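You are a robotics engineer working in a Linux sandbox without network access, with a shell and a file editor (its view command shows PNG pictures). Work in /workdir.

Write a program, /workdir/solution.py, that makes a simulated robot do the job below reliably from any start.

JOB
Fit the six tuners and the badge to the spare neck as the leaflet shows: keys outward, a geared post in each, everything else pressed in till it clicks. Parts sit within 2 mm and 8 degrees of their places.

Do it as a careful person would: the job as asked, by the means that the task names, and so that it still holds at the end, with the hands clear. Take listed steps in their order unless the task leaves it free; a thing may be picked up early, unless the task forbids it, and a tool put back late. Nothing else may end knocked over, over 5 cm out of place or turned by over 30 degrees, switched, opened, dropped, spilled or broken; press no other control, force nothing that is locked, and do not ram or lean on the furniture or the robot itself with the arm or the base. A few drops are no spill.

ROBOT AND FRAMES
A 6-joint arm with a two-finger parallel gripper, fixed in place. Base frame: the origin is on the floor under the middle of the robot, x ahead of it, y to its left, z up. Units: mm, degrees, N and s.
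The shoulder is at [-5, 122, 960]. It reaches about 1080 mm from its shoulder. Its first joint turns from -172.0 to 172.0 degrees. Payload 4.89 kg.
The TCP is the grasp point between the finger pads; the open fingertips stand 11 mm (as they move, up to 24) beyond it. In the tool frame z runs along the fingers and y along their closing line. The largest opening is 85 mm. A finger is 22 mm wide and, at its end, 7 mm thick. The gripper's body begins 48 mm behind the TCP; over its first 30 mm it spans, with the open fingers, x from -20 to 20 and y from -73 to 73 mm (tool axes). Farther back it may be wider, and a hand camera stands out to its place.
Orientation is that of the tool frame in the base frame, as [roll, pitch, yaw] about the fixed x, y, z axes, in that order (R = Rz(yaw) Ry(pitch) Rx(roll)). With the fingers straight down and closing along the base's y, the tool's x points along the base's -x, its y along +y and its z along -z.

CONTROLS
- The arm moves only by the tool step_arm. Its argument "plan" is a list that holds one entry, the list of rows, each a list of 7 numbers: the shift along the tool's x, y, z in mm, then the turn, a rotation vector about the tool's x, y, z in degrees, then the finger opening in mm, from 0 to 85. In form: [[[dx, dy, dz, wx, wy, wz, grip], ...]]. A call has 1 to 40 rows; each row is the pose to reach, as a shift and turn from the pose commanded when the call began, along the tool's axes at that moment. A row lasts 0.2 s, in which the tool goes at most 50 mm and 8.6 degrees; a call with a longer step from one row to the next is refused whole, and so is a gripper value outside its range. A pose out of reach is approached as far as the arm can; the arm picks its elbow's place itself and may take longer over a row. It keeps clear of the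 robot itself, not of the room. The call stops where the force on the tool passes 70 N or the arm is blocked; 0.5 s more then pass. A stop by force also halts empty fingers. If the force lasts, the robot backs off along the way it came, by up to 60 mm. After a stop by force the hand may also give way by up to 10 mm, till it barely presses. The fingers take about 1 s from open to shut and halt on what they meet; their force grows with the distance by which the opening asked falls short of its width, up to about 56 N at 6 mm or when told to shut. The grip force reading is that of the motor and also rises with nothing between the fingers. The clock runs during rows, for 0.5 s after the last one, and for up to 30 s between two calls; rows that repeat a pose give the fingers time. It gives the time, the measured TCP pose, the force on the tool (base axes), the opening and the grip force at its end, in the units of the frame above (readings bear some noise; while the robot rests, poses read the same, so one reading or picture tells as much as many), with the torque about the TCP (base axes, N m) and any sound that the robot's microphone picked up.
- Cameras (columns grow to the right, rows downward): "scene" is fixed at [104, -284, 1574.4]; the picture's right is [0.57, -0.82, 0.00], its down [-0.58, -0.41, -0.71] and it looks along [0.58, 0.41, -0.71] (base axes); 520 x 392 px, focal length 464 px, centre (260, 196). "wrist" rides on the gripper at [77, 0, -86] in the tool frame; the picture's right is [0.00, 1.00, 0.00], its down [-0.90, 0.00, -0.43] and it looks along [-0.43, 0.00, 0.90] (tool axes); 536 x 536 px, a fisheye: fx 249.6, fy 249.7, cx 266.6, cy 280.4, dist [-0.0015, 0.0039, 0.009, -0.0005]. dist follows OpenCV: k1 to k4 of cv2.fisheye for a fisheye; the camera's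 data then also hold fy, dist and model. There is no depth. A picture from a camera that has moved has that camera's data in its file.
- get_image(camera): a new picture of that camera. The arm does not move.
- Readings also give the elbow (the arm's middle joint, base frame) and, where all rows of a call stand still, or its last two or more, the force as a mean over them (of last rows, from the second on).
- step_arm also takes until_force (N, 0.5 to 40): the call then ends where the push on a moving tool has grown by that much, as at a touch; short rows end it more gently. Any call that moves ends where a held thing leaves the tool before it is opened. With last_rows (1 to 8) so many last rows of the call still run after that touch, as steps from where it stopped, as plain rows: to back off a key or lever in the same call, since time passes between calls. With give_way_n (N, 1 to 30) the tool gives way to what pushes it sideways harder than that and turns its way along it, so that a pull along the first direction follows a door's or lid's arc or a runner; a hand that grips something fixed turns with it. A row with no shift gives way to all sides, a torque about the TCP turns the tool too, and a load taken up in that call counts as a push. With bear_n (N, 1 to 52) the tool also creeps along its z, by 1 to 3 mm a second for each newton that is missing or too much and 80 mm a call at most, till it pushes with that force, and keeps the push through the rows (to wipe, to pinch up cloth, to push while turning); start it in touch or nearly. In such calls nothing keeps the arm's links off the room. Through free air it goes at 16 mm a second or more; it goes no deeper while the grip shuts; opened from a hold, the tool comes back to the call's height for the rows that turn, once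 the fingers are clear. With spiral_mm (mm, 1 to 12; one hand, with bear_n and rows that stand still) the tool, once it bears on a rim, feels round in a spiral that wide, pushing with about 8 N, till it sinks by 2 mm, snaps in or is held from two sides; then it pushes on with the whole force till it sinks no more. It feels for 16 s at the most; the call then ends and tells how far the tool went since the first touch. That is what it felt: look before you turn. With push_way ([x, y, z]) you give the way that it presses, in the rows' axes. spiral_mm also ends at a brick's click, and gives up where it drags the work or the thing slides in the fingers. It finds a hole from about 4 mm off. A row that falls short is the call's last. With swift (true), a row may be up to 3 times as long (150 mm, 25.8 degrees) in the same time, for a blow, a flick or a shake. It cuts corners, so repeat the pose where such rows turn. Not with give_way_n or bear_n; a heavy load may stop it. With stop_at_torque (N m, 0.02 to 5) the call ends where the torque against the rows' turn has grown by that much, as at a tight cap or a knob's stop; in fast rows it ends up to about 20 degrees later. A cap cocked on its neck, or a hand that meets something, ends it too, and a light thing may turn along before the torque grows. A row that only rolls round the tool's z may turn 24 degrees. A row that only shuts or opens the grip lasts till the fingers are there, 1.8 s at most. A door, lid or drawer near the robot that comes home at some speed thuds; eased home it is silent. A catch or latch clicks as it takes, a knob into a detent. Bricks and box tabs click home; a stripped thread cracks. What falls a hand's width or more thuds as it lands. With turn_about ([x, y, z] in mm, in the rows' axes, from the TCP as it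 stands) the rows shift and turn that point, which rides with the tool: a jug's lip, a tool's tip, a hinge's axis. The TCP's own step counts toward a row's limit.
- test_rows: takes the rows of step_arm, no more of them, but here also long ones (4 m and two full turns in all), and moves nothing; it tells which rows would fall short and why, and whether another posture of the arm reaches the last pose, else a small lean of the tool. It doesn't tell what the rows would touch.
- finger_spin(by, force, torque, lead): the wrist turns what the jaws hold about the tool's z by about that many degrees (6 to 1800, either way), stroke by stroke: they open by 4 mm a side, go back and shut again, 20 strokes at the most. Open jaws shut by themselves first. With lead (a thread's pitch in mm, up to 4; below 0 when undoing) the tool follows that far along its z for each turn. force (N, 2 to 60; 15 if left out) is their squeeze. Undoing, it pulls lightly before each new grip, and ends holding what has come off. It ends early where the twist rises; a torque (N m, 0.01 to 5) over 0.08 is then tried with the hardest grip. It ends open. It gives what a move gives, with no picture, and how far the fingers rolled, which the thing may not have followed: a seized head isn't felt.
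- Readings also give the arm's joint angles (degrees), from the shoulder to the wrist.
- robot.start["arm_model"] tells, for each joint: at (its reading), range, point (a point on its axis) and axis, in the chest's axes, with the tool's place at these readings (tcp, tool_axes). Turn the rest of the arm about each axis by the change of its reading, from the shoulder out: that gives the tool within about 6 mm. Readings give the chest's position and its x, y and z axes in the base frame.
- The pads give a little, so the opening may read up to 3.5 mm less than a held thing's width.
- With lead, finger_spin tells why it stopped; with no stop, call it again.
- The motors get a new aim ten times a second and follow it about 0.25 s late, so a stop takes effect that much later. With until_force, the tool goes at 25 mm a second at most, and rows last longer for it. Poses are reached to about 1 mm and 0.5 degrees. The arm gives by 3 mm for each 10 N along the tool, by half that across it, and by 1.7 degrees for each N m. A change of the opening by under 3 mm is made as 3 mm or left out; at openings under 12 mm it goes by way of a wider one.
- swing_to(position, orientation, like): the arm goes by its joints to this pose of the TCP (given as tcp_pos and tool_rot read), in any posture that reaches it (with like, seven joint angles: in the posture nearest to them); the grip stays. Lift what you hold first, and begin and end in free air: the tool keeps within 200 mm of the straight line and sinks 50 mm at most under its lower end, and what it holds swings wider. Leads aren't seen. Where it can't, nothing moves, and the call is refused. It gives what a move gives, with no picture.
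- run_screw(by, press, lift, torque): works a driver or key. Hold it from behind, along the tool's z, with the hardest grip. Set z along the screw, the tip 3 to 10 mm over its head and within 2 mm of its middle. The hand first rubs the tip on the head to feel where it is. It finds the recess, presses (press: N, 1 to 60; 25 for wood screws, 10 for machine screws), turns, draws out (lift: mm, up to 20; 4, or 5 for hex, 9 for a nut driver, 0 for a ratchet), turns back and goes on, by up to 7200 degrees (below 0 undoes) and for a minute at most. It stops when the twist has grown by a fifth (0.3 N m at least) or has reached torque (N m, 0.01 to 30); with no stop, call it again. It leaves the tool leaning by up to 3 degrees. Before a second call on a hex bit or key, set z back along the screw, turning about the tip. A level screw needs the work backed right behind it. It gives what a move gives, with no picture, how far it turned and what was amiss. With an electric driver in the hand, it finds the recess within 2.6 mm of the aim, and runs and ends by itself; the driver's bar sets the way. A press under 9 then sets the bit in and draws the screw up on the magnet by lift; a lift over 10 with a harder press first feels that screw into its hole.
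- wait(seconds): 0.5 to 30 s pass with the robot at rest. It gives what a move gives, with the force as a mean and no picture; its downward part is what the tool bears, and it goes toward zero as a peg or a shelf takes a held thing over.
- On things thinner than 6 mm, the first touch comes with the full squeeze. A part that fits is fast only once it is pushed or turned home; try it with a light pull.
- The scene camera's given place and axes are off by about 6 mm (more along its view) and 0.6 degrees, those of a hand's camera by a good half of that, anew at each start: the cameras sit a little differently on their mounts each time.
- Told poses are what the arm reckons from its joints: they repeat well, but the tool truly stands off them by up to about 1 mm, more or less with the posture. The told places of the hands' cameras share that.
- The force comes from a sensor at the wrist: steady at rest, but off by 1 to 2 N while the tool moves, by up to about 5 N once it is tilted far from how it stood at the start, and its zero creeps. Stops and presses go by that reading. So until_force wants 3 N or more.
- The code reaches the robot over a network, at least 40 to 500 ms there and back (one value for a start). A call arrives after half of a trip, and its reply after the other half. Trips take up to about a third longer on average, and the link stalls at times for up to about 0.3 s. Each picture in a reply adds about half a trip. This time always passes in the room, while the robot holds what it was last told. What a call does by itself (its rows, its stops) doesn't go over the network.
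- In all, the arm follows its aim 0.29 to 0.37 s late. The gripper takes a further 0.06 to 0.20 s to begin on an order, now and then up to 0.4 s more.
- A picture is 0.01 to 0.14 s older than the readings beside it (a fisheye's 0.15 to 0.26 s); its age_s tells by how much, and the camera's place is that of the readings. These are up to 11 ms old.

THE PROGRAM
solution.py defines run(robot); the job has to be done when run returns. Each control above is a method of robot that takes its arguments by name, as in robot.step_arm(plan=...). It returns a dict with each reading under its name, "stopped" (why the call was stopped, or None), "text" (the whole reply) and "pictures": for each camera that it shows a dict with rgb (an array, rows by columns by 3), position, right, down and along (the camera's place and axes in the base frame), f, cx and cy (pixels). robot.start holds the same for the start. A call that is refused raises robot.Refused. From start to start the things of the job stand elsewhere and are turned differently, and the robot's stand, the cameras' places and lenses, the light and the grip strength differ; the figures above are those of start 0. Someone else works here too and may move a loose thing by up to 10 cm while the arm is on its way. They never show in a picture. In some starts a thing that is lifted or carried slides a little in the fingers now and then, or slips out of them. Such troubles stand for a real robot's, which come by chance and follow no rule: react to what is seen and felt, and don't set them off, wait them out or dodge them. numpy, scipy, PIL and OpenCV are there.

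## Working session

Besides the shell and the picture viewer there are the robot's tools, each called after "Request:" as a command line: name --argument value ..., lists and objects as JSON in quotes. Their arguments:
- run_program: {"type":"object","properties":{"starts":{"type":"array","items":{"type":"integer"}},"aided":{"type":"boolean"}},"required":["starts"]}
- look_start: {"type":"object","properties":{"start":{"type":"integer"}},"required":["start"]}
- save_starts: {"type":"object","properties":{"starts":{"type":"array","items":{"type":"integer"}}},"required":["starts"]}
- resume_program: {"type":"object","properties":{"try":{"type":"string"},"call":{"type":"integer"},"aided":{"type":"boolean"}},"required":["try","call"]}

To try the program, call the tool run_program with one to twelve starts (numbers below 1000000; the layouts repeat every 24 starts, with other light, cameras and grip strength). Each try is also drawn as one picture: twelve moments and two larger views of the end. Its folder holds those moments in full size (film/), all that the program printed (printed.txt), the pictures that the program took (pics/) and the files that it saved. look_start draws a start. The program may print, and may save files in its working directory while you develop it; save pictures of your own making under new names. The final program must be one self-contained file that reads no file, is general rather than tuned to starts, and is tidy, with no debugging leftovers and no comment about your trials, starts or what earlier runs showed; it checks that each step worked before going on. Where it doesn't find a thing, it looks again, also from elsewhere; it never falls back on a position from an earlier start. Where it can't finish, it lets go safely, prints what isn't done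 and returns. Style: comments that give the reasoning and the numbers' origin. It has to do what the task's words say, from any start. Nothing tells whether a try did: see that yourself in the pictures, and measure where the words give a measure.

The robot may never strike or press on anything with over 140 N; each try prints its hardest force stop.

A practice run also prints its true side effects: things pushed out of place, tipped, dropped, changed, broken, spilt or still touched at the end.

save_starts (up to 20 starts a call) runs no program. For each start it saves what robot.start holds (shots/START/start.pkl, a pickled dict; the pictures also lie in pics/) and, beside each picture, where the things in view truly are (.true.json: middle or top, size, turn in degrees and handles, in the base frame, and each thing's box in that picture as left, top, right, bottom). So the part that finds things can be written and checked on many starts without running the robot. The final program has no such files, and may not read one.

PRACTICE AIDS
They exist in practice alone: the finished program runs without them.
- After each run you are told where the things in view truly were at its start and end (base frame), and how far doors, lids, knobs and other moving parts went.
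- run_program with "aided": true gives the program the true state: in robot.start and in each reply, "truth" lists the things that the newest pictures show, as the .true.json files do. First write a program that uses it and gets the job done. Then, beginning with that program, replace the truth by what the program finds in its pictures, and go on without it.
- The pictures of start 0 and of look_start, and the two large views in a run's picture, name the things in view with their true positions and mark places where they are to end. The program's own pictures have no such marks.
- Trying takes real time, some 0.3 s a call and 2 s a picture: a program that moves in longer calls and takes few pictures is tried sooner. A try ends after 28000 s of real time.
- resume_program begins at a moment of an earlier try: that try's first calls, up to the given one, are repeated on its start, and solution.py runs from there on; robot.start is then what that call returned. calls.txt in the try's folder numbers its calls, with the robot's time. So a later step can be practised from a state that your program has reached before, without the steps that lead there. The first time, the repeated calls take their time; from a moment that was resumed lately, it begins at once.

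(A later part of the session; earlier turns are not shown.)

```bash
cd /workdir && cat src/25_things.py src/30_view.py
```

```text
# ---------------------------------------------------------------- the things of the job
# All sizes were measured in close pictures from several sides.

class Kind(Shape):
    """A kind of part. Its z is the axis it is fitted along; z = 0 is the face that rests on its seat.

    Its first solid is the round wall by which it is fitted, the second its stem, if it has one. lead is how far
    it travels inside its seat. ups tells which of its directions points up in each way it can lie on a level face.
    Only a keyed part has a right way round.
    """

    def __init__(self, name, solids, marks, lead, ups, keyed=False):
        super().__init__(solids, marks)
        self.name, self.wall, self.lead = name, solids[0], lead
        self.pivot = EZ * (self.wall.low + self.wall.high) / 2
        self.ups, self.keyed = unit(ups), keyed
        self.spins = SPINS[:1] if keyed else SPINS  # the turns that leave it looking the same

    def lying(self, up):
        """Its frames all the way round with this direction up, on z = 0, the middle over the origin."""
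        # 7.5 degrees move no point of a part by more than twice the blur of an edge.
        yaws = np.arange(0, 360, 7.5 if self.keyed or abs(up[2]) < 0.999 else 360)
        axes = turn(EZ * yaws[:, None]) @ swing(up, EZ)
        places = -axes @ self.middle
        places[:, 2] = -(self.hull @ up).min()
        return pose(places, axes)


KEY = [(3.9, 25.5), (10.8, 33.3), (6.85, 42.9)]  # half width, y


def tuner(name, side):
    """The key points along y. A bass tuner (side 1) has its barrel at -x and its locating tab at +x."""
    barrel = pose((-11.5 * side, 0, 5), turn(-90 * EX))
    key = [(x - 11.5 * side, y) for x, y in mirrored(KEY)]
    solids = [rod(9.1, 0, 14.7), rod(4.8, -9.7, 0), Solid(4, -6.5, 17.4, barrel), Solid(2, 17.4, 25.5, barrel),
              Solid(key, 2.25, 7.75), rod(3.6, 0, 2.5, 12.1 * side, -4), rod(1.3, -4, 0, 12.1 * side, -4)]
    # The faces of its convex hull on which it balances, first the two on which it is laid out.
    ups = np.array([(0.72, 0.13, 0.68), (0.33, -0.14, 0.93), (0.07, -0.27, 0.96), (-0.69, -0.35, 0.64),
                    (0.98, 0.17, 0), (-0.88, -0.34, -0.33), (0.03, -0.18, -0.98)]) * (side, 1, 1)
    return Kind(name, solids, [ring(6.8, 14.7)], 10, ups, keyed=True)


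TREBLE, BASS = tuner("treble tuner", -1), tuner("bass tuner", 1)
POST = Kind("post", [rod(6.5, 0, 9), rod(3, -36, 0)], [], 36, [EZ, (1, 0, 0.09), -EZ])
CAP = Kind("cap", [rod(11.2, -5, 3)], [ring(9.2, -5)], 5, [EZ, -EZ, EX])
BADGE = Kind("badge", [rod(11, 0, 6.3), rod(5.8, -6.7, 0)], [ring(7.3, 6.6)], 7, [EZ, (0.79, 0, 0.61), -EZ, EX])
KINDS = TREBLE, BASS, POST, CAP, BADGE  # in the leaflet's order

# The neck's frame: on the bench, under the middle of the six bores, x away from the robot, y to the heel.
HEAD_TOP = 49
BORES = lattice([22, -22], [-44.1, 0, 44.1], [HEAD_TOP])
BADGE_HOLE = np.array([0, -83.1, HEAD_TOP])
NECK_OUTLINE = [(0, -108), (25, -100), (43, -84), (39, 0), (41, 66), (22, 95), (28, 535)]  # half width, y
HEAD_HOLES = Shape([], [ring(4.7, z, x, y) for x, y, z in BORES] + [ring(6, HEAD_TOP, *BADGE_HOLE[:2])]
                   + [ring(1.55, z, x - 4 * np.sign(x), y + 12) for x, y, z in BORES],
                   spacing=1.3, unseen=[box((-40, 40), (-90, 60), (40, 48))])
# The head on its prop, the half-round back, and the two clamps that hold it off the bench.
NECK = Shape([Solid(mirrored(NECK_OUTLINE[:6]), 33, HEAD_TOP), box((-20, 20), (-105, -70), (0, 34))]
             + [leaning_profile([(z, x * half) for x, z in mirrored([(1, 18), (1, 32), (0.8, 41), (0.45, 47)])], *ys)
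                for half, ys in ((24, (80, 210)), (25.5, (210, 330)), (27, (330, 440)), (29, (440, 537)))]
             + [solid for y in (150, 420) for solid in
                (box((-45, 45), (y - 18, y + 18), (0, 20)), box((-44, 44), (y - 10, y + 10), (45, 53)),
                 rod(4.5, 0, 56, -36, y), rod(4.5, 0, 56, 36, y))], spacing=4.0)


class Holder(Shape):
    """A loose wooden holder; sockets tells where each kind of part may stand in it."""

    def __init__(self, solids, marks, sockets, unseen=()):
        super().__init__(solids, marks, 3.0, unseen)
        self.sockets = sockets


TRAY_HOLES = lattice([0], np.arange(-125, 126, 50), [20])
RACK_ROW = np.arange(-107.5, 108, 43)
TRAY = Holder([box((-48, 48), (-155, 155), (0, 20))], [ring(4.75, z, x, y) for x, y, z in TRAY_HOLES],
              {TREBLE: TRAY_HOLES, BASS: TRAY_HOLES})
RACK = Holder([box((-130, 130), (7, 48), (0, 40)), box((-130, 130), (-48, 7), (0, 11))],
              [ring(3.3, 40, x, 28) for x in RACK_ROW],
              {POST: lattice(RACK_ROW, [28], [40]), CAP: lattice(RACK_ROW, [-24.5], [24])},
              [rod(5, 11, 24, x, -24.5) for x in RACK_ROW])
BLOCK = Holder([box((-22.5, 22.5), (-22.5, 22.5), (0, 14))], [ring(6, 14)], {BADGE: np.array([[0.0, 0, 14]])})
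# The leaflet is an A3 tent card. It is found by its foot, the only part that every view shows.
LEAFLET = Shape([], [Stroke((0, -211, 0), (0, 211, 0))] + [Stroke((0, y, 0), (28, y, 60)) for y in (-211, 211)],
                4.0, [leaning_profile([(0, 0), (272, 127), (0, 218)], -211, 211)])
# What the hand must stay out of: the bench itself, the drum sampler with its leads and its sign
# beside the neck's tip, the walls behind and to the left, and the cupboard in that corner.
EDGE = -268
BENCH_TOP = box((EDGE, 425), (-1000, 690), (-40, 0))
SURROUNDINGS = Shape([
    box((-42, 104), (-700, -422), (0, 80)),
    leaning_profile([(-40, 128), (76, 124), (345, 280), (338, 312), (-40, 312)], -700, -271),
    box((440, 600), (-1000, 900), (-700, 1500)), box((-1500, 600), (685, 900), (-700, 1500)),
    box((-1500, -415), (490, 900), (-700, 1500))], spacing=60.0)


def seats(kind):
    """Where the parts of a kind belong, in the neck's frame. The keys point outward."""
    if kind is BADGE:
        return [pose(BADGE_HOLE)]
    if kind.keyed:
        side = 1 if kind is TREBLE else -1
        return [flat_pose(*bore, -90 * side) for bore in BORES if bore[0] * side > 0]
    # A post's gear lies on the cup's floor, a cap on its rim.
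    return [pose(bore + EZ * (5.7 if kind is POST else 14.9)) for bore in BORES]


# ---------------------------------------------------------------- pictures

WAYS = 8
FAINT = 0.08  # log contrast per pixel that counts as half an edge; grain and noise give about 0.03


def sample(image, pixels):
    """Bilinear values of an image at an array of (column, row) places; 0 outside."""
    flat = np.asarray(pixels, np.float32).reshape(-1, 2)
    count = len(flat)
    # cv2.remap wants a map of under 32767 on each side.
    width = 4096 if count > 4096 else max(count, 1)
    grid = np.zeros((max(-(-count // width), 1) * width, 2), np.float32)
    grid[:count] = flat
    values = cv2.remap(image, grid.reshape(-1, width, 2), None, cv2.INTER_LINEAR)
    return values.reshape((-1,) + image.shape[2:])[:count].reshape(np.shape(pixels)[:-1] + image.shape[2:])


class View:
    """One picture, with its camera's pose (x right, y down, z along the view)."""

    def __init__(self, picture, camera=None, tool=None, opening=85.0):
        self.rgb = np.asarray(picture["rgb"])[..., :3]
        self.focal = np.array([picture["f"], picture.get("fy", picture["f"])], float)
        self.centre = np.array([picture["cx"], picture["cy"]], float)
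        self.dist = np.array(picture["dist"]) if picture.get("model") == "fisheye" else None
        self.camera = told_camera(picture) if camera is None else camera
        self.tool, self.opening = tool, opening
        # Logarithms make contrasts the same in sun and in shade; the offset
        # keeps the grain of dark pixels from looking like edges.
        self.log = cv2.GaussianBlur(np.log(self.rgb.astype(np.float32) + 20), (0, 0), 0.7)

    @property
    def eye(self):
        return self.camera[:3, 3]

    def project(self, points, camera=None):
        camera = self.camera if camera is None else camera
        local = (np.asarray(points, float) - camera[:3, 3]) @ camera[:3, :3]
        if self.dist is None:
            scale = 1 / np.maximum(local[..., 2], 1e-3)
        else:
            radius = np.maximum(np.hypot(local[..., 0], local[..., 1]), 1e-9)
            theta = np.minimum(np.arctan2(radius, local[..., 2]), 1.8)
            scale = theta * np.polyval([*self.dist[::-1], 1], theta ** 2) / radius
        return self.centre + self.focal * local[..., :2] * scale[..., None]

    def usable(self):
        """1 where the picture shows the room, 0 behind the hand and outside the lens's circle."""
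        mask = np.zeros(self.rgb.shape[:2], np.uint8)
        mask[3:-3, 3:-3] = 1
        if self.tool is not None:
            mask *= np.hypot(*(np.indices(mask.shape)[::-1].T - self.centre).T) < 1.14 * self.focal[0]
            fingers, links, body = hand(round(self.opening))
            for solid in fingers.solids + links.solids + body.solids[:1]:
                pixels = self.project(carry(self.tool, solid.surface(8.0)))
                cv2.fillConvexPoly(mask, cv2.convexHull(np.rint(pixels).astype(np.int32)), 0)
        return cv2.erode(mask, np.ones((5, 5), np.uint8))

    def shows(self, points):
        return sample(self.usable, self.project(points)) > 0

    def edges(self):
        """Per pixel, the squared contrast as a vector at twice the angle of the edge's normal."""
        x, y = (cv2.Sobel(self.log, -1, *way, ksize=1) / 2 for way in ((1, 0), (0, 1)))
        return np.dstack([(x * x - y * y).sum(2), 2 * (x * y).sum(2)])

    def layers(self):
        """How clearly an edge runs each of WAYS ways, in bytes. Clutter that runs all ways cancels."""
        size = np.hypot(self.edges[..., 0], self.edges[..., 1]) + 1e-9
        ways = np.arange(WAYS) * 2 * np.pi / WAYS
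        along = np.maximum(self.edges @ np.float32([np.cos(ways), np.sin(ways)]) / size[..., None], 0) ** 2
        layers = cv2.dilate(along * (size / (size + FAINT ** 2) * self.usable)[..., None], np.ones((3, 3)))
        layers -= 0.7 * cv2.blur(layers.mean(2), (9, 9))[..., None]
        return np.uint8(np.clip(100 + 150 * layers, 0, 255))

    def busy(self):
        """How densely strong edges run in more than one way, as they do on a tuner."""
        size = np.hypot(self.edges[..., 0], self.edges[..., 1])[..., None]
        weight = self.usable[..., None] / (size + 4 * FAINT ** 2)
        mean = cv2.GaussianBlur(np.dstack([size, self.edges]) * weight, (0, 0), 6)
        return mean[..., 0] - np.hypot(mean[..., 1], mean[..., 2])

    def redness(self):
        """Crimson is well over 0, gold under 0, wood and grey near 0, in warm or cold light."""
        return self.log[..., 0] - 2 * self.log[..., 1] + self.log[..., 2]


def told_camera(picture):
    axes = np.array([picture["right"], picture["down"], picture["along"]], float).T
    return pose(picture["position"], Rotation.from_matrix(axes).as_matrix())
```

```bash
cd /workdir && cat src/40_matching.py src/50_arm.py src/55_neck.py
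```

```text
# ---------------------------------------------------------------- matching shapes to pictures
# Polished brass and chrome mirror the room, so colours tell little. Their edges stay put.

def spread(count):
    """Evenly spread directions (a Fibonacci spiral on the sphere)."""
    z = 1 - (2 * np.arange(count) + 1) / count
    around = np.arange(count) * np.pi * (3 - 5 ** 0.5)
    return np.c_[np.sqrt(1 - z * z) * np.cos(around), np.sqrt(1 - z * z) * np.sin(around), z]


SIGHTS = spread(600)
LEVEL = 8, 8, 0.1, 0.01, 0.01, 5  # the slack of a thing that stands flat on the bench


@functools.cache
def sketch(shape, sight):
    """A fixed number of outline points and tangents, as seen from one of SIGHTS."""
    drawn = np.hstack(shape.outline(shape.middle + 250 * SIGHTS[sight]))
    if not len(drawn):
        drawn = np.r_[shape.middle, EX][None]
    return drawn[np.linspace(0, len(drawn) - 1, 110).astype(int)]


def normals_in(view, points, tangents):
    pixels = view.project(points)
    along = unit(view.project(points + 0.05 * tangents) - pixels)
    return pixels, along[..., ::-1] * (1, -1)


def search(shape, frames, views, reach, step=1.3):
    """Score each frame at all level shifts up to reach. Returns (score, frame) for each.

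    A picture is laid out on the level plane through the shape, where a shift of the shape is
    nearly a shift of its outline. So one outline serves for all shifts.
    """
    cells = int(np.ceil(reach / step))
    span = 2 * cells + 1
    total = np.zeros((len(frames), span, span), np.float32)
    for view in views:
        toward = carry(inverse(frames), view.eye[None])[:, 0] - shape.middle
        drawn = np.array([sketch(shape, sight) for sight in (toward @ SIGHTS.T).argmax(1)])
        points = carry(frames, drawn[..., :3])
        normals = normals_in(view, points, drawn[..., 3:] @ np.swapaxes(frames[:, :3, :3], 1, 2))[1]
        ways = np.rint(np.arctan2(normals[..., 1], normals[..., 0]) * WAYS / np.pi).astype(int) % WAYS
        rays, level = points - view.eye, np.median(points[..., 2])
        spots = view.eye[:2] + rays[..., :2] * (level - view.eye[2]) / np.minimum(rays[..., 2:], -30)
        spots = np.rint(spots / step).astype(int)
        low, high = spots.min((0, 1)), spots.max((0, 1))
        xs, ys = (np.arange(a - cells, b + cells + 1) * step for a, b in zip(low, high))
        pixels = view.project(lattice(xs, ys, [level])).reshape(len(xs), len(ys), 2)
        pixels = np.clip(pixels, 0, np.array(view.rgb.shape[1::-1]) - 1)
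        plane = np.ascontiguousarray(np.moveaxis(sample(view.layers, pixels), 2, 0))
        windows = np.lib.stride_tricks.sliding_window_view(plane, (span, span), (1, 2))
        spots -= low
        for k in range(0, len(frames), 100):
            batch = slice(k, k + 100)
            total[batch] += windows[ways[batch], spots[batch, :, 0], spots[batch, :, 1]].sum(1, dtype=np.uint16)
    total = total.reshape(len(frames), -1)
    shifts = (np.c_[np.unravel_index(total.argmax(1), (span, span))] - cells) * step
    scores = (total.max(1) / (len(views) * drawn.shape[1]) - 100) / 150
    return scores, shifted(frames, np.c_[shifts, np.zeros(len(frames))])


def hidden(points, eye, hiders):
    """Whether each point is behind one of these (shape, frame) pairs."""
    behind = np.zeros(np.shape(points)[:-1], bool)
    for shape, frame in hiders:
        back = inverse(frame)
        behind |= shape.hides(carry(back, points).reshape(-1, 3), carry(back, eye)).reshape(behind.shape)
    return behind


def measure_in(view, shape, frame, reach, hiders):
    """Look for an edge within reach pixels across each outline point that should be in sight.

    Returns the points, how their pixels move across the edge per mm, the edges' offsets in
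    pixels, the edges' strengths from 0 to 1, and how many pixels of outline each point stands for.
    """
    points, tangents = shape.outline(carry(inverse(frame), view.eye))
    points, tangents = carry(frame, points), tangents @ frame[:3, :3].T
    shown = view.shows(points) & ~hidden(points, view.eye, hiders)
    points, tangents = points[shown], tangents[shown]
    pixels, normals = normals_in(view, points, tangents)
    lengths = np.linalg.norm(view.project(points + shape.spacing * tangents) - pixels, axis=1)
    rates = ((view.project(points[:, None] + 0.1 * np.eye(3)) - pixels[:, None]) * normals[:, None]).sum(2) * 10
    steps = np.arange(-np.ceil(reach) - 1, np.ceil(reach) + 1.5)
    edges = sample(view.edges, pixels[:, None] + steps[:, None] * normals[:, None])
    double = np.c_[normals[:, 0] ** 2 - normals[:, 1] ** 2, 2 * normals.prod(1)]
    contrast = np.sqrt(np.maximum((edges * double[:, None]).sum(2), 0))
    before, here, after = contrast[:, :-2], contrast[:, 1:-1], contrast[:, 2:]
    offsets = steps[1:-1] + np.clip((after - before) / np.maximum(2 * (2 * here - before - after), 1e-6), -0.5, 0.5)
    strengths = ((here >= before) & (here > after)) * here ** 2 / (here ** 2 + FAINT ** 2)
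    best = np.arange(len(points)), (strengths * np.exp(-(offsets / reach) ** 2)).argmax(1)
    return points, rates, offsets[best], strengths[best], lengths


def measure(shape, frame, views, reach, hiders):
    found = [measure_in(view, shape, frame, reach, hiders) for view in views]
    return [np.concatenate(column) for column in zip(*found)]


def support(shape, frame, views, hiders=()):
    """Pixels of outline that lie on edges, beyond the fifth that chance gives.

    Unlike a share, it tells a shaft that is drawn too short from the true one, and a cap's hollow side from its top.
    """
    _, _, offsets, strengths, lengths = measure(shape, frame, views, 1.5, hiders)
    return lengths @ (strengths / (1 + offsets ** 4) - 0.2)


def swivelled(kind, frame, turns):
    """The frame turned about the middle of the part's round wall by each of these rotation vectors."""
    pivot = carry(frame, kind.pivot)
    return pose(pivot, turn(turns)) @ shifted(frame, -pivot)


def clarity(shape, frame, views, hiders=()):
    """The share of the outline that lies on edges, taken across the direction in which it is least.

    So the two parallel edges of a lead or a board do not pass for a shaft.
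    """
    _, rates, offsets, strengths, _ = measure(shape, frame, views, 1.5, hiders)
    across = unit(rates)[:, :2]
    # The three points added keep a shape that hardly shows from scoring.
    return eigvalsh(across.T * strengths / (1 + offsets ** 4) @ across, across.T @ across + 3 * np.eye(2))[0]


def refine(shape, frame, views, reaches=(3, 3, 2, 2, 1.5), hiders=(), slack=(5, 5, 5, 10, 10, 10), axes=np.eye(6)):
    """Draw the shape's outline onto the edges by Gauss-Newton steps. Returns (clarity, frame).

    slack is how far the first guess may be off, in mm and degrees along and about these axes.
    """
    prior = axes @ np.diag(1 / np.square(slack, dtype=float)) @ axes.T
    centred, moved = frame @ pose(shape.middle), np.zeros(6)
    for reach in reaches:
        points, rates, offsets, strengths, _ = measure(shape, frame, views, reach, hiders)
        slopes = np.c_[rates, np.radians(np.cross(points - centred[:3, 3], rates))]
        weighted = slopes.T * strengths / (1 + (offsets / (0.5 * reach)) ** 2)
        step = np.linalg.solve(weighted @ slopes + prior, weighted @ offsets - prior @ moved)
        centred, moved = nudged(centred, step), moved + step
        frame = centred @ pose(-shape.middle)
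    return clarity(shape, frame, views, hiders), frame


# ---------------------------------------------------------------- the arm

class Setback(Exception):
    """A step did not work out. The job goes on once the hand is free and has looked again."""


class Linkage:
    """Closed-form inverse kinematics, with the lengths read from the robot's own model."""

    def __init__(self, start):
        model = start["arm_model"]
        chest = pose(start["chest position"], np.array(start["chest axes"], float).T)
        turning = [i for i, axis in enumerate(model["axis"]) if np.any(axis)]
        base, shoulder, elbow, wrist1, wrist2, _ = carry(chest, np.array(model["point"])[turning])
        across = chest[:3, :3] @ model["axis"][turning[1]]
        tcp = carry(chest, model["tcp"])
        along = chest[:3, :3] @ model["tool_axes"][2]
        self.base = np.array([base[0], base[1], shoulder[2]])
        self.upper = np.linalg.norm(np.cross(elbow - shoulder, across))
        self.fore = np.linalg.norm(np.cross(wrist1 - elbow, across))
        self.side = (wrist2 - base) @ across
        self.hand = (tcp - wrist2) @ along
        self.link = np.linalg.norm(tcp - self.hand * along - wrist2)
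        self.limits = np.array(model["range"], float)[turning]

    def wrist(self, place, along):
        """The wrist's centre, the first joint's angle, and the shoulder's and fifth joint's axes."""
        centre = place - self.hand * along
        offset = centre - self.base
        first = np.arctan2(offset[..., 1], offset[..., 0]) - np.arcsin(
            np.clip(self.side / np.hypot(offset[..., 0], offset[..., 1]), -1, 1))
        across = np.stack([-np.sin(first), np.cos(first), 0 * first], -1)
        return centre, first, across, unit(np.cross(along, across))

    def solve(self, tools):
        """Joint angles (elbow up), whether they are in range, and points along the links."""
        x, along = tools[..., :3, 0], tools[..., :3, 2]
        centre, first, across, fifth = self.wrist(tools[..., :3, 3], along)
        out = np.cross(across, EZ)
        wrist2 = centre - self.link * fifth
        ahead, up = ((wrist2 - self.base) * out).sum(-1), wrist2[..., 2] - self.base[2]
        bend = np.arccos(np.clip((ahead ** 2 + up ** 2 - self.upper ** 2 - self.fore ** 2)
                                 / (2 * self.upper * self.fore), -1, 1))
        lean = np.arctan2(ahead, up) - np.arctan2(self.fore * np.sin(bend),
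                                                  self.upper + self.fore * np.cos(bend))
        fourth = lean + bend + np.arctan2(fifth[..., 2], (fifth * out).sum(-1))
        roll = np.arctan2((np.cross(x, fifth) * along).sum(-1), -(x * fifth).sum(-1))
        joints = np.degrees(np.stack(
            [first, lean, bend, fourth, np.radians(angle(along, across)), roll], -1))
        # Spare travel for corrections; a nearly straight elbow or wrist cannot follow them.
        fine = ((joints > self.limits[:, 0] + 6) & (joints < self.limits[:, 1] - 6)).all(-1)
        fine &= (joints[..., 2] > 16) & (abs(joints[..., 4] - 90) < 65)
        elbow = self.base + self.upper * (np.sin(lean)[..., None] * out + np.cos(lean)[..., None] * EZ)
        wrist1 = wrist2 - self.side * across
        links = np.stack([centre, centre - 35 * along, centre + 50 * along, wrist2, wrist2 - 35 * fifth,
                          wrist1, wrist1 - 25 * across]
                         + [wrist1 + (elbow - wrist1) * k for k in (0.2, 0.4, 0.6, 0.8, 1.0)], -2)
        return joints, fine, links

    def path(self, start, goal, pace):
        """Poses along the straight line to goal, at most pace mm and 8 degrees apart.

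        The last joint's angle is interpolated, so the hand never tries to turn through its stop.
        """
        rolls = [self.solve(tool)[0][5] for tool in (start, goal)]
        tilt = turn_of(swing(start[:3, 2], goal[:3, 2]))
        count = max(int(np.ceil(np.linalg.norm(goal[:3, 3] - start[:3, 3]) / pace)), 1)
        while True:
            share = np.arange(count + 1)[:, None] / count
            place = start[:3, 3] + share * (goal[:3, 3] - start[:3, 3])
            along = turn(share * tilt) @ start[:3, 2]
            fifth = self.wrist(place, along)[3]
            roll = np.radians(rolls[0] + share * (rolls[1] - rolls[0]))
            x = -fifth * np.cos(roll) - np.cross(along, fifth) * np.sin(roll)
            tools = pose(place, np.stack([x, np.cross(along, x), along], -1))
            steps = turn_of((inverse(tools[:-1]) @ tools[1:])[:, :3, :3])
            if np.linalg.norm(steps, axis=1).max() <= 8:
                return tools[1:]
            count += 1


class Arm:
    """The robot's controls in terms of base-frame poses."""

    def __init__(self, robot):
        self.robot = robot
        self.linkage = Linkage(robot.start)
        self.reading = robot.start
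        self.aim = self.tool
        self.opening = float(np.clip(self.width, 0, 85))
        self.mount = inverse(self.tool) @ told_camera(robot.start["pictures"]["wrist"])
        self.clicks = 0       # how many fits have been heard to click home, less those that have popped out again
        self.clicked = False  # whether the part that is being fitted is among them

    @property
    def tool(self):
        return pose(self.reading["tcp_pos"],
                    Rotation.from_euler("xyz", self.reading["tool_rot"], degrees=True).as_matrix())

    @property
    def width(self):
        return self.reading["grip_width"]

    def call(self, control, **arguments):
        """Use a control, and count what was heard meanwhile."""
        try:
            reply = control(**arguments)
        except self.robot.Refused as refusal:
            raise Setback(f"the robot refused: {refusal}") from refusal
        for sound in re.findall("snap|click|pop", "".join(re.findall("heard: .*", reply["text"]))):
            self.clicked = sound != "pop"
            self.clicks += 1 if self.clicked else -1
        return reply

    def send(self, tools, **options):
        """One call through these poses. Returns why it stopped early, or None."""
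        steps = inverse(self.aim) @ np.asarray(tools)
        rows = np.c_[steps[:, :3, 3], turn_of(steps[:, :3, :3]), np.full(len(steps), self.opening)]
        self.reading = self.call(self.robot.step_arm, plan=[rows.tolist()], **options)
        stopped = self.reading["stopped"]
        # Rows count from the commanded pose, which is not told. After a stop or a push it has to be taken from
        # the measured one; else drawing it half way there averages out the 0.5 mm of scatter.
        place = self.tool[:3, 3]
        if not (stopped or options) and np.linalg.norm(place - tools[-1][:3, 3]) < 2.5:
            place = (place + tools[-1][:3, 3]) / 2
        self.aim = pose(place, self.tool[:3, :3])
        return stopped

    def move(self, *goals, pace=40.0, **options):
        """Go through the goals on straight lines. Returns why it stopped early, or None."""
        tools, start = [], self.aim
        for goal in goals:
            tools.extend(self.linkage.path(start, goal, pace))
            start = goal
        # The arm lags by up to 0.37 s; with the repeated row it is at rest for a picture.
        tools.append(tools[-1])
        while tools:
            # A rotation vector is only clear under half a turn.
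            turns = np.linalg.norm(turn_of(self.aim[:3, :3].T @ np.array(tools)[:40, :3, :3]), axis=1)
            count = int(np.argmax(turns > 165)) or len(turns)
            stopped = self.send(tools[:count], **options)
            if stopped:
                return stopped
            tools = tools[count:]
        return None

    def grip(self, opening):
        self.opening = float(opening)
        return self.send([self.aim] * 2)

    def look(self):
        picture = self.call(self.robot.get_image, camera="wrist")["pictures"]["wrist"]
        return View(picture, self.tool @ self.mount, self.tool, self.width)


# ---------------------------------------------------------------- finding the neck

BENCH_HEIGHT = 740  # a first guess; the calibration measures it


def find_neck(views):
    """Match the neck's outline to what is crimson. Returns (contrast to its surroundings, frame)."""
    cell = 5
    xs, ys = np.arange(0, 1300, cell), np.arange(-1000, 1100, cell)
    grid = lattice(xs, ys, [BENCH_HEIGHT + 45]).reshape(len(xs), len(ys), 3)
    # Wood reads under 0.25 in redness, the lacquer over 0.6.
    red = np.mean([np.clip((sample(view.redness, view.project(grid)) - 0.25) / 0.35, 0, 1) for view in views], 0)
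    outline = np.array(NECK_OUTLINE + [(-x, y) for x, y in NECK_OUTLINE[::-1]])
    matches = []
    for yaw in range(-90, 91, 2):
        corners = outline @ turn(EZ * yaw)[:2, :2].T / cell
        origin = 7 - np.floor(corners.min(0)).astype(int)
        inside = np.zeros(np.ceil(corners.max(0)).astype(int) + origin + 8, np.uint8)
        cv2.fillPoly(inside, [np.rint((corners + origin)[:, ::-1] * 16).astype(np.int32)], 1, shift=4)
        around = cv2.dilate(inside, np.ones((11, 11))) - inside
        contrast = cv2.filter2D(red, -1, inside / inside.sum() - around / around.sum(),
                                anchor=origin[::-1].tolist(), borderType=cv2.BORDER_CONSTANT)
        i, j = np.unravel_index(contrast.argmax(), contrast.shape)
        matches.append((contrast[i, j], flat_pose(xs[i], ys[j], BENCH_HEIGHT, yaw)))
    return max(matches, key=lambda match: match[0])


def find_holes(guess, view, reach):
    """The neck's frame as the holes in its head show in one view. Returns (score, frame)."""
    frames = guess @ np.array([flat_pose(0, 0, 0, yaw) for yaw in range(-5, 6)])
    scores, frames = search(HEAD_HOLES, frames, [view], reach)
    return refine(HEAD_HOLES, frames[scores.argmax()], [view], slack=(5, 5, 5, 1, 1, 3))


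def calibrate(views, neck, mount):
    """Solve for the neck's frame and the camera's mount together, from views all round the head.

    Returns (neck, mount), or None if the views do not agree. The views get the new mount.
    """
    holes = np.vstack([BORES, BADGE_HOLE])

    def unpack(step):
        return nudged(neck, np.r_[step[:3], 0, 0, step[3]]), nudged(mount, step[4:])

    def errors(step):
        new_neck, new_mount = unpack(step)
        return np.concatenate([(view.project(carry(new_neck, holes), view.tool @ new_mount) - pixels).ravel()
                               for view, pixels in sightings])

    # The told mount puts the holes up to 15 mm off; the second pass mends views that took a wrong hole.
    for reach in (18, 4):
        found = [(view, *find_holes(neck, view, reach)) for view in views]
        sightings = [(view, view.project(carry(frame, holes))) for view, score, frame in found if score > 0.3]
        if len(sightings) < 5:
            return None
        solution = least_squares(errors, np.zeros(10), loss="cauchy", f_scale=0.5)
        neck, mount = unpack(solution.x)
        for view in views:
            view.camera = view.tool @ mount
    return (neck, mount) if np.median(abs(solution.fun)) < 0.6 else None
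```

```bash
cd /workdir && cat src/60_bench.py
```

```text
# ---------------------------------------------------------------- what stands where

# True parts have a clarity of 0.25 in poor light and 0.75 in good; stray edges seldom reach 0.3.
SEEN, CLEAR = 0.2, 0.3


@dataclasses.dataclass(eq=False)
class Thing:
    shape: Shape
    frame: np.ndarray
    score: float = 0.0

    @property
    def middle(self):
        return carry(self.frame, self.shape.middle)

    @property
    def top(self):
        """A point just over it, which shows even when the rest is sunk in a hole."""
        return np.r_[self.middle[:2], carry(self.frame, self.shape.hull)[:, 2].max() + 1]

    def distance(self, points):
        return self.shape.distance(carry(inverse(self.frame), points))

    def overlaps(self, other):
        """Whether the two claim the same room, beyond touching."""
        return np.linalg.norm(self.middle - other.middle) < 50 and any(
            (a.distance(carry(b.frame, b.shape.surface)) < 1).mean() > 0.2 for a, b in ((self, other), (other, self)))

    def solids(self):
        return [solid.placed(self.frame) for solid in self.shape.solids]

    def rightly_coloured(self, views):
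        """A cap reads 0.16 or more in yellow in any light, a gear and the pearl within 0.05 of grey."""
        kind, values = self.shape, []
        points = kind.wall.surface(2.4)
        for view in views:
            shown = points[~kind.hides(points, carry(inverse(self.frame), view.eye))]
            values.append(-np.median(sample(view.redness, view.project(carry(self.frame, 0.8 * shown + 0.2 * kind.pivot)))))
        return np.median(values) > 0.11 if kind is CAP else kind.keyed or abs(np.median(values)) < 0.11


class Bench:
    """The neck, the holders and the parts, as last seen."""

    # Where to begin the search for each, in the neck's frame.
    USUAL = {TRAY: (-155, 200), RACK: (-55, -200), BLOCK: (-155, -60), LEAFLET: (175, 60)}

    def __init__(self, frame):
        self.frame = frame
        self.neck, self.surroundings = Thing(NECK, frame), Thing(SURROUNDINGS, frame)
        self.fixtures, self.loose, self.fitted = {}, [], []
        self.tried = []  # the places of the parts that have been tried, once for each try

    def local(self, points):
        return carry(inverse(self.frame), points)

    def parts(self, kind):
        return [thing for thing in self.loose if thing.shape is kind]

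    def vacant(self, kind):
        """The seats that still lack a part of this kind."""
        return [seat for seat in self.frame @ np.array(seats(kind))
                if not any(thing.shape is kind and np.allclose(thing.frame, seat) for thing in self.fitted)]

    def lacks(self, kind):
        return sum(self.promise(thing) > CLEAR for thing in self.parts(kind)) < len(self.vacant(kind))

    def tries(self, thing):
        return sum(np.linalg.norm(thing.middle - place) < 10 for place in self.tried)

    def promise(self, thing):
        return thing.score - 0.3 * self.tries(thing)

    def hiders(self, near):
        things = [self.neck, *self.fixtures.values(), *self.fitted]
        return [(thing.shape, thing.frame) for thing in things if thing.distance(near) < 70]

    def best_views(self, views, point, count):
        """The nearest views that show this point, those blinded by glare last."""
        hiders, around = self.hiders(point), point + 12 * np.array([EX, -EX, EY, -EY])
        near = [view for view in views if np.linalg.norm(view.eye - point) < 420 and view.shows(around).all()]
        near.sort(key=lambda view: np.linalg.norm(view.eye - point)
                  + 150 * (sample(view.rgb, view.project(around)).min() > 235))
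        return list(itertools.islice((view for view in near if not hidden(point, view.eye, hiders)), count))

    def find_fixtures(self, views):
        """Find the holders and the leaflet. One that these views do not show is taken to be where it was."""
        found, self.fixtures = self.fixtures, {}
        for shape, usual in self.USUAL.items():
            tries = []
            for x, y in lattice([-80, 0, 80], [-80, 0, 80]) + usual:
                frames = self.frame @ np.array([flat_pose(x, y, 0, yaw) for yaw in np.arange(-24, 24.1, 1.5)])
                near = self.best_views(views, carry(self.frame, (x, y, 10)), 8)
                if near:
                    scores, frames = search(shape, frames, near, 42, 2.0)
                    tries.append((scores.max(), frames[scores.argmax()], near))
            fits = []
            for _, frame, near in sorted(tries, key=lambda one: -one[0])[:3]:
                near = self.best_views(views, frame[:3, 3] + 10 * EZ, 8) or near
                scores, frames = search(shape, frame @ np.array([flat_pose(0, 0, 0, yaw) for yaw in range(-3, 4)]),
                                        near, 12)
                fits.append(refine(shape, frames[scores.argmax()], near, (5, 4, 3, 2, 2), slack=LEVEL))
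            score, frame = max(fits, key=lambda one: one[0], default=(0, None))
            if score > 0.15:
                found[shape] = Thing(shape, frame, score)
        self.fixtures = found

    def fixtures_stand(self, views):
        """Whether the holders that these views show are still where they were."""
        near = [(thing, self.best_views(views, thing.frame[:3, 3] + 10 * EZ, 8)) for thing in self.fixtures.values()]
        return all(clarity(thing.shape, thing.frame, views) > 0.5 * thing.score
                   for thing, views in near if len(views) > 3 and thing.shape is not LEAFLET)

    def floors(self, spot):
        """The heights on which a part may lie near this spot of the bench."""
        heights = {0}
        for thing in (self.neck, *self.fixtures.values()):
            if thing.shape is not LEAFLET:
                for solid in thing.shape.solids[:2]:
                    if solid.distance(carry(inverse(thing.frame), spot + EZ * solid.high)) < 12:
                        heights.add(solid.high)
        return sorted(heights)

    def sockets(self, kind):
        """Where a kind of part can stand in the holders."""
        return [carry(holder.frame, socket) for holder in self.fixtures.values()
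                for socket in getattr(holder.shape, "sockets", {}).get(kind, ())]

    def in_socket(self, thing):
        """Whether it stands in a holder's socket, or in a seat."""
        places = self.sockets(thing.shape) + [seat[:3, 3] for seat in self.vacant(thing.shape)]
        return thing.frame[2, 2] > 0.9 and any(np.linalg.norm(place - thing.frame[:3, 3]) < 7 for place in places)

    def possible(self, thing):
        """Whether a part could be there: on the bench, borne by something, and not sunk into anything but a socket."""
        points = carry(thing.frame, thing.shape.surface)
        gaps = np.min([solid.distance(points) for solid in self.solids(but=self.loose)], 0)
        borne = min([gaps.min()] + [other.distance(points).min() for other in self.loose]) < 3
        # The fitted parts' places are known best, and their edges are apt to pass for other parts.
        sunk = (gaps < -2).mean() > 0.1 or any((other.distance(points) < -1).mean() > 0.04 for other in self.fitted)
        return self.free(thing.middle) and (borne and not sunk or self.in_socket(thing))

    def free(self, spots):
        """Whether these spots lie on the bench, and outside the leaflet, the sign and the sampler."""
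        big = [self.surroundings] + [t for t in self.fixtures.values() if t.shape is LEAFLET]
        return ((np.min([thing.distance(spots + 10 * EZ) for thing in big], 0) > -8)
                & (self.local(spots)[..., 0] > EDGE))

    def busy_spots(self, views, grid, wanted, count):
        total = weight = 1e-9
        points = grid + 12 * EZ
        for view in views:
            pixels = view.project(points)
            share = sample(view.usable, pixels) * (200 / np.linalg.norm(points - view.eye, axis=-1)) ** 6
            total, weight = total + share * np.log(sample(view.busy, pixels) + 0.02), weight + share
        busy = ndimage.gaussian_filter(np.exp(total / weight) * (weight > 0.01) * wanted, 3)
        peaks = (busy == ndimage.maximum_filter(busy, 7)) & (busy > 0.05)
        return grid[peaks][np.argsort(-busy[peaks])[:count]]

    def guesses(self, kind, views, spots, reach, ups):
        """Coarse matches of a kind of part in the holders' sockets and lying near these spots."""
        lying = np.concatenate([kind.lying(up) for up in ups])
        upright = pose(axes=kind.lying(EZ)[:, :3, :3])
        trials = [(shifted(lying, spot + EZ * floor), reach) for spot in spots for floor in self.floors(spot)]
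        trials += [(shifted(upright, socket), 4) for socket in self.sockets(kind)
                   if (np.linalg.norm(spots - socket, axis=1) < reach + 50).any()]
        found = []
        for frames, reach in trials:
            near = self.best_views(views, Thing(kind, frames[0]).top, 4)
            if len(near) >= 2:
                scores, frames = search(kind, frames, near, reach)
                found += [Thing(kind, frames[k], scores[k]) for k in np.argsort(-scores)[:2]]
        return found

    def fit(self, thing, views):
        """The thing drawn onto the edges in the nearest views; its score is 0 if it is not there."""
        kind = thing.shape
        near = self.best_views(views, thing.top, 5)
        if len(near) < 2:
            return Thing(kind, thing.frame)
        # The outline of a disc, or of a post whose shaft is sunk, tells little about a tilt, and they seldom have any.
        steady = kind in (CAP, BADGE) or kind is POST and self.in_socket(thing)
        # A coarse match may be 4 mm off, too far for the edges to draw it in.
        score, frame = refine(kind, search(kind, thing.frame[None], near, 5)[1][0], near, hiders=self.hiders(thing.middle),
                              slack=(4, 4, 0.4, 0.3, 0.3, 10) if steady else (4, 4, 2, 10, 10, 10))
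        thing = Thing(kind, frame, score)
        if score > SEEN and not (thing.rightly_coloured(near) and self.possible(thing)):
            thing.score = 0
        return thing

    def fit_lean(self, post, views):
        """A post may lean on its neighbours, and its faint shaft draws a fit over a few degrees only."""
        hiders = self.hiders(post.middle)
        turns = lattice(*[np.arange(-24, 25, 4)] * 2, [0]) @ post.frame[:3, :3].T
        frames = sorted(swivelled(POST, post.frame, turns), key=lambda frame: -support(POST, frame, views, hiders))
        fits = [self.fit(Thing(POST, frame), views) for frame in frames[:6]]
        return max(fits, key=lambda fit: support(POST, fit.frame, views, hiders))

    def identify(self, thing, views):
        """What lies near this thing's place in close views, or None: tuners of either hand, any way up."""
        kind, spot = thing.shape, np.array([[*thing.middle[:2], self.frame[2, 3]]])
        if len(views) < 2:
            return None

        def fits(ups, reach, count):
            guesses = [max(self.guesses(rival, views, spot, reach, [up]), key=lambda one: one.score, default=thing)
                       for rival in ((TREBLE, BASS) if kind.keyed else (kind,)) for up in ups(rival)]
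            return [self.fit(guess, views) for guess in sorted(guesses, key=lambda one: -one.score)[:count]]

        found = [self.fit(thing, views)] + fits(lambda rival: rival.ups, 12, 14)
        best = max(found, key=lambda one: one.score)
        if best.score < 0.4:
            # It has got further away, or it leans on something. 100 ways up are 20 degrees apart.
            found += fits(lambda rival: spread(100) if kind.keyed else rival.ups, 24, 14)
            best = max(found, key=lambda one: one.score)
        if kind is POST and not self.in_socket(best):
            found.append(self.fit_lean(best, views))
        # A tuner has so many edges that it is always clear, and that a wrong pose is often seen.
        found = [one for one in found if one.score > (CLEAR if kind.keyed else SEEN)
                 and np.linalg.norm(one.middle - thing.middle) < 40]
        hiders = self.hiders(thing.middle)
        return max(found, key=lambda one: support(one.shape, one.frame, views, hiders), default=None)

    def shows_seated(self, kind, seat, views):
        """Whether a part stands in this seat, home or just short of its click."""
        if not views:
            return False
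        if kind is POST:
            # Its gear lies flush in the cup, so only the colour tells it from the brass of an empty one.
            top = carry(seat, np.c_[spread(60)[:, :2] * 5, np.full(60, 9)])
            return np.mean([sample(view.redness, view.project(top)) > -0.1 for view in views]) > 0.8
        score, _ = refine(kind, shifted(seat, EZ), views, hiders=self.hiders(seat[:3, 3]),
                          slack=(0.02, 0.02, 0.5, 0.02, 0.02, 1))
        return score > CLEAR

    def best_fits(self, guesses, views, count):
        """Fit the best guesses, a few at most at each place."""
        chosen = []
        for guess in sorted(guesses, key=lambda thing: -thing.score):
            rivals = sum(np.linalg.norm(guess.middle - other.middle) < 10 for other in chosen)
            if len(chosen) < count and rivals < (3 if guess.shape.keyed else 2):
                chosen.append(guess)
        return [self.fit(guess, views) for guess in chosen]

    def admit(self, found):
        """Enter what was found in the list of loose parts, the clearest first, with two doubtful spares of a kind."""
        things, self.loose = sorted(self.loose + found, key=lambda thing: -thing.score), []
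        for thing in things:
            if thing.score > SEEN and not any(thing.overlaps(other) for other in self.loose + self.fitted):
                self.loose.append(thing)
        self.loose = [thing for kind in KINDS for thing in
                      sorted(self.parts(kind), key=self.promise, reverse=True)[:len(self.vacant(kind)) + 2]]

    def find_parts(self, views, kinds, centre=None, radius=np.inf, thorough=False):
        """Search the bench, or a round piece of it. Unless thorough, only for parts right side up."""
        xs, ys = np.arange(-270, 300, 3), np.arange(-420, 620, 3)
        grid = carry(self.frame, lattice(xs, ys, [0])).reshape(len(xs), len(ys), 3)
        wanted = self.free(grid)
        if centre is not None:
            wanted &= np.linalg.norm((grid - centre)[..., :2], axis=-1) < radius
        tiles = grid[6::13, 6::13][wanted[6::13, 6::13]]
        found = []
        for kind in kinds:
            if kind.keyed:
                spots = self.busy_spots(views, grid, wanted, 24)
                guesses = self.guesses(kind, views, spots, 24, kind.ups[:None if thorough else 2])
            else:
                guesses = self.guesses(kind, views, tiles, 21, kind.ups[:None if thorough else 1])
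            found += self.best_fits(guesses, views, 60 if thorough else 30)
        self.admit(found)

    def solids(self, but=()):
        """All that the hand must keep clear of."""
        things = [self.neck, self.surroundings, *self.fixtures.values(), *self.fitted, *self.loose]
        if LEAFLET not in self.fixtures:
            things += [Thing(LEAFLET, self.frame @ flat_pose(110, y, 0)) for y in (-40, 160)]
        return [BENCH_TOP.placed(self.frame)] + [s for thing in things if thing not in but for s in thing.solids]
```

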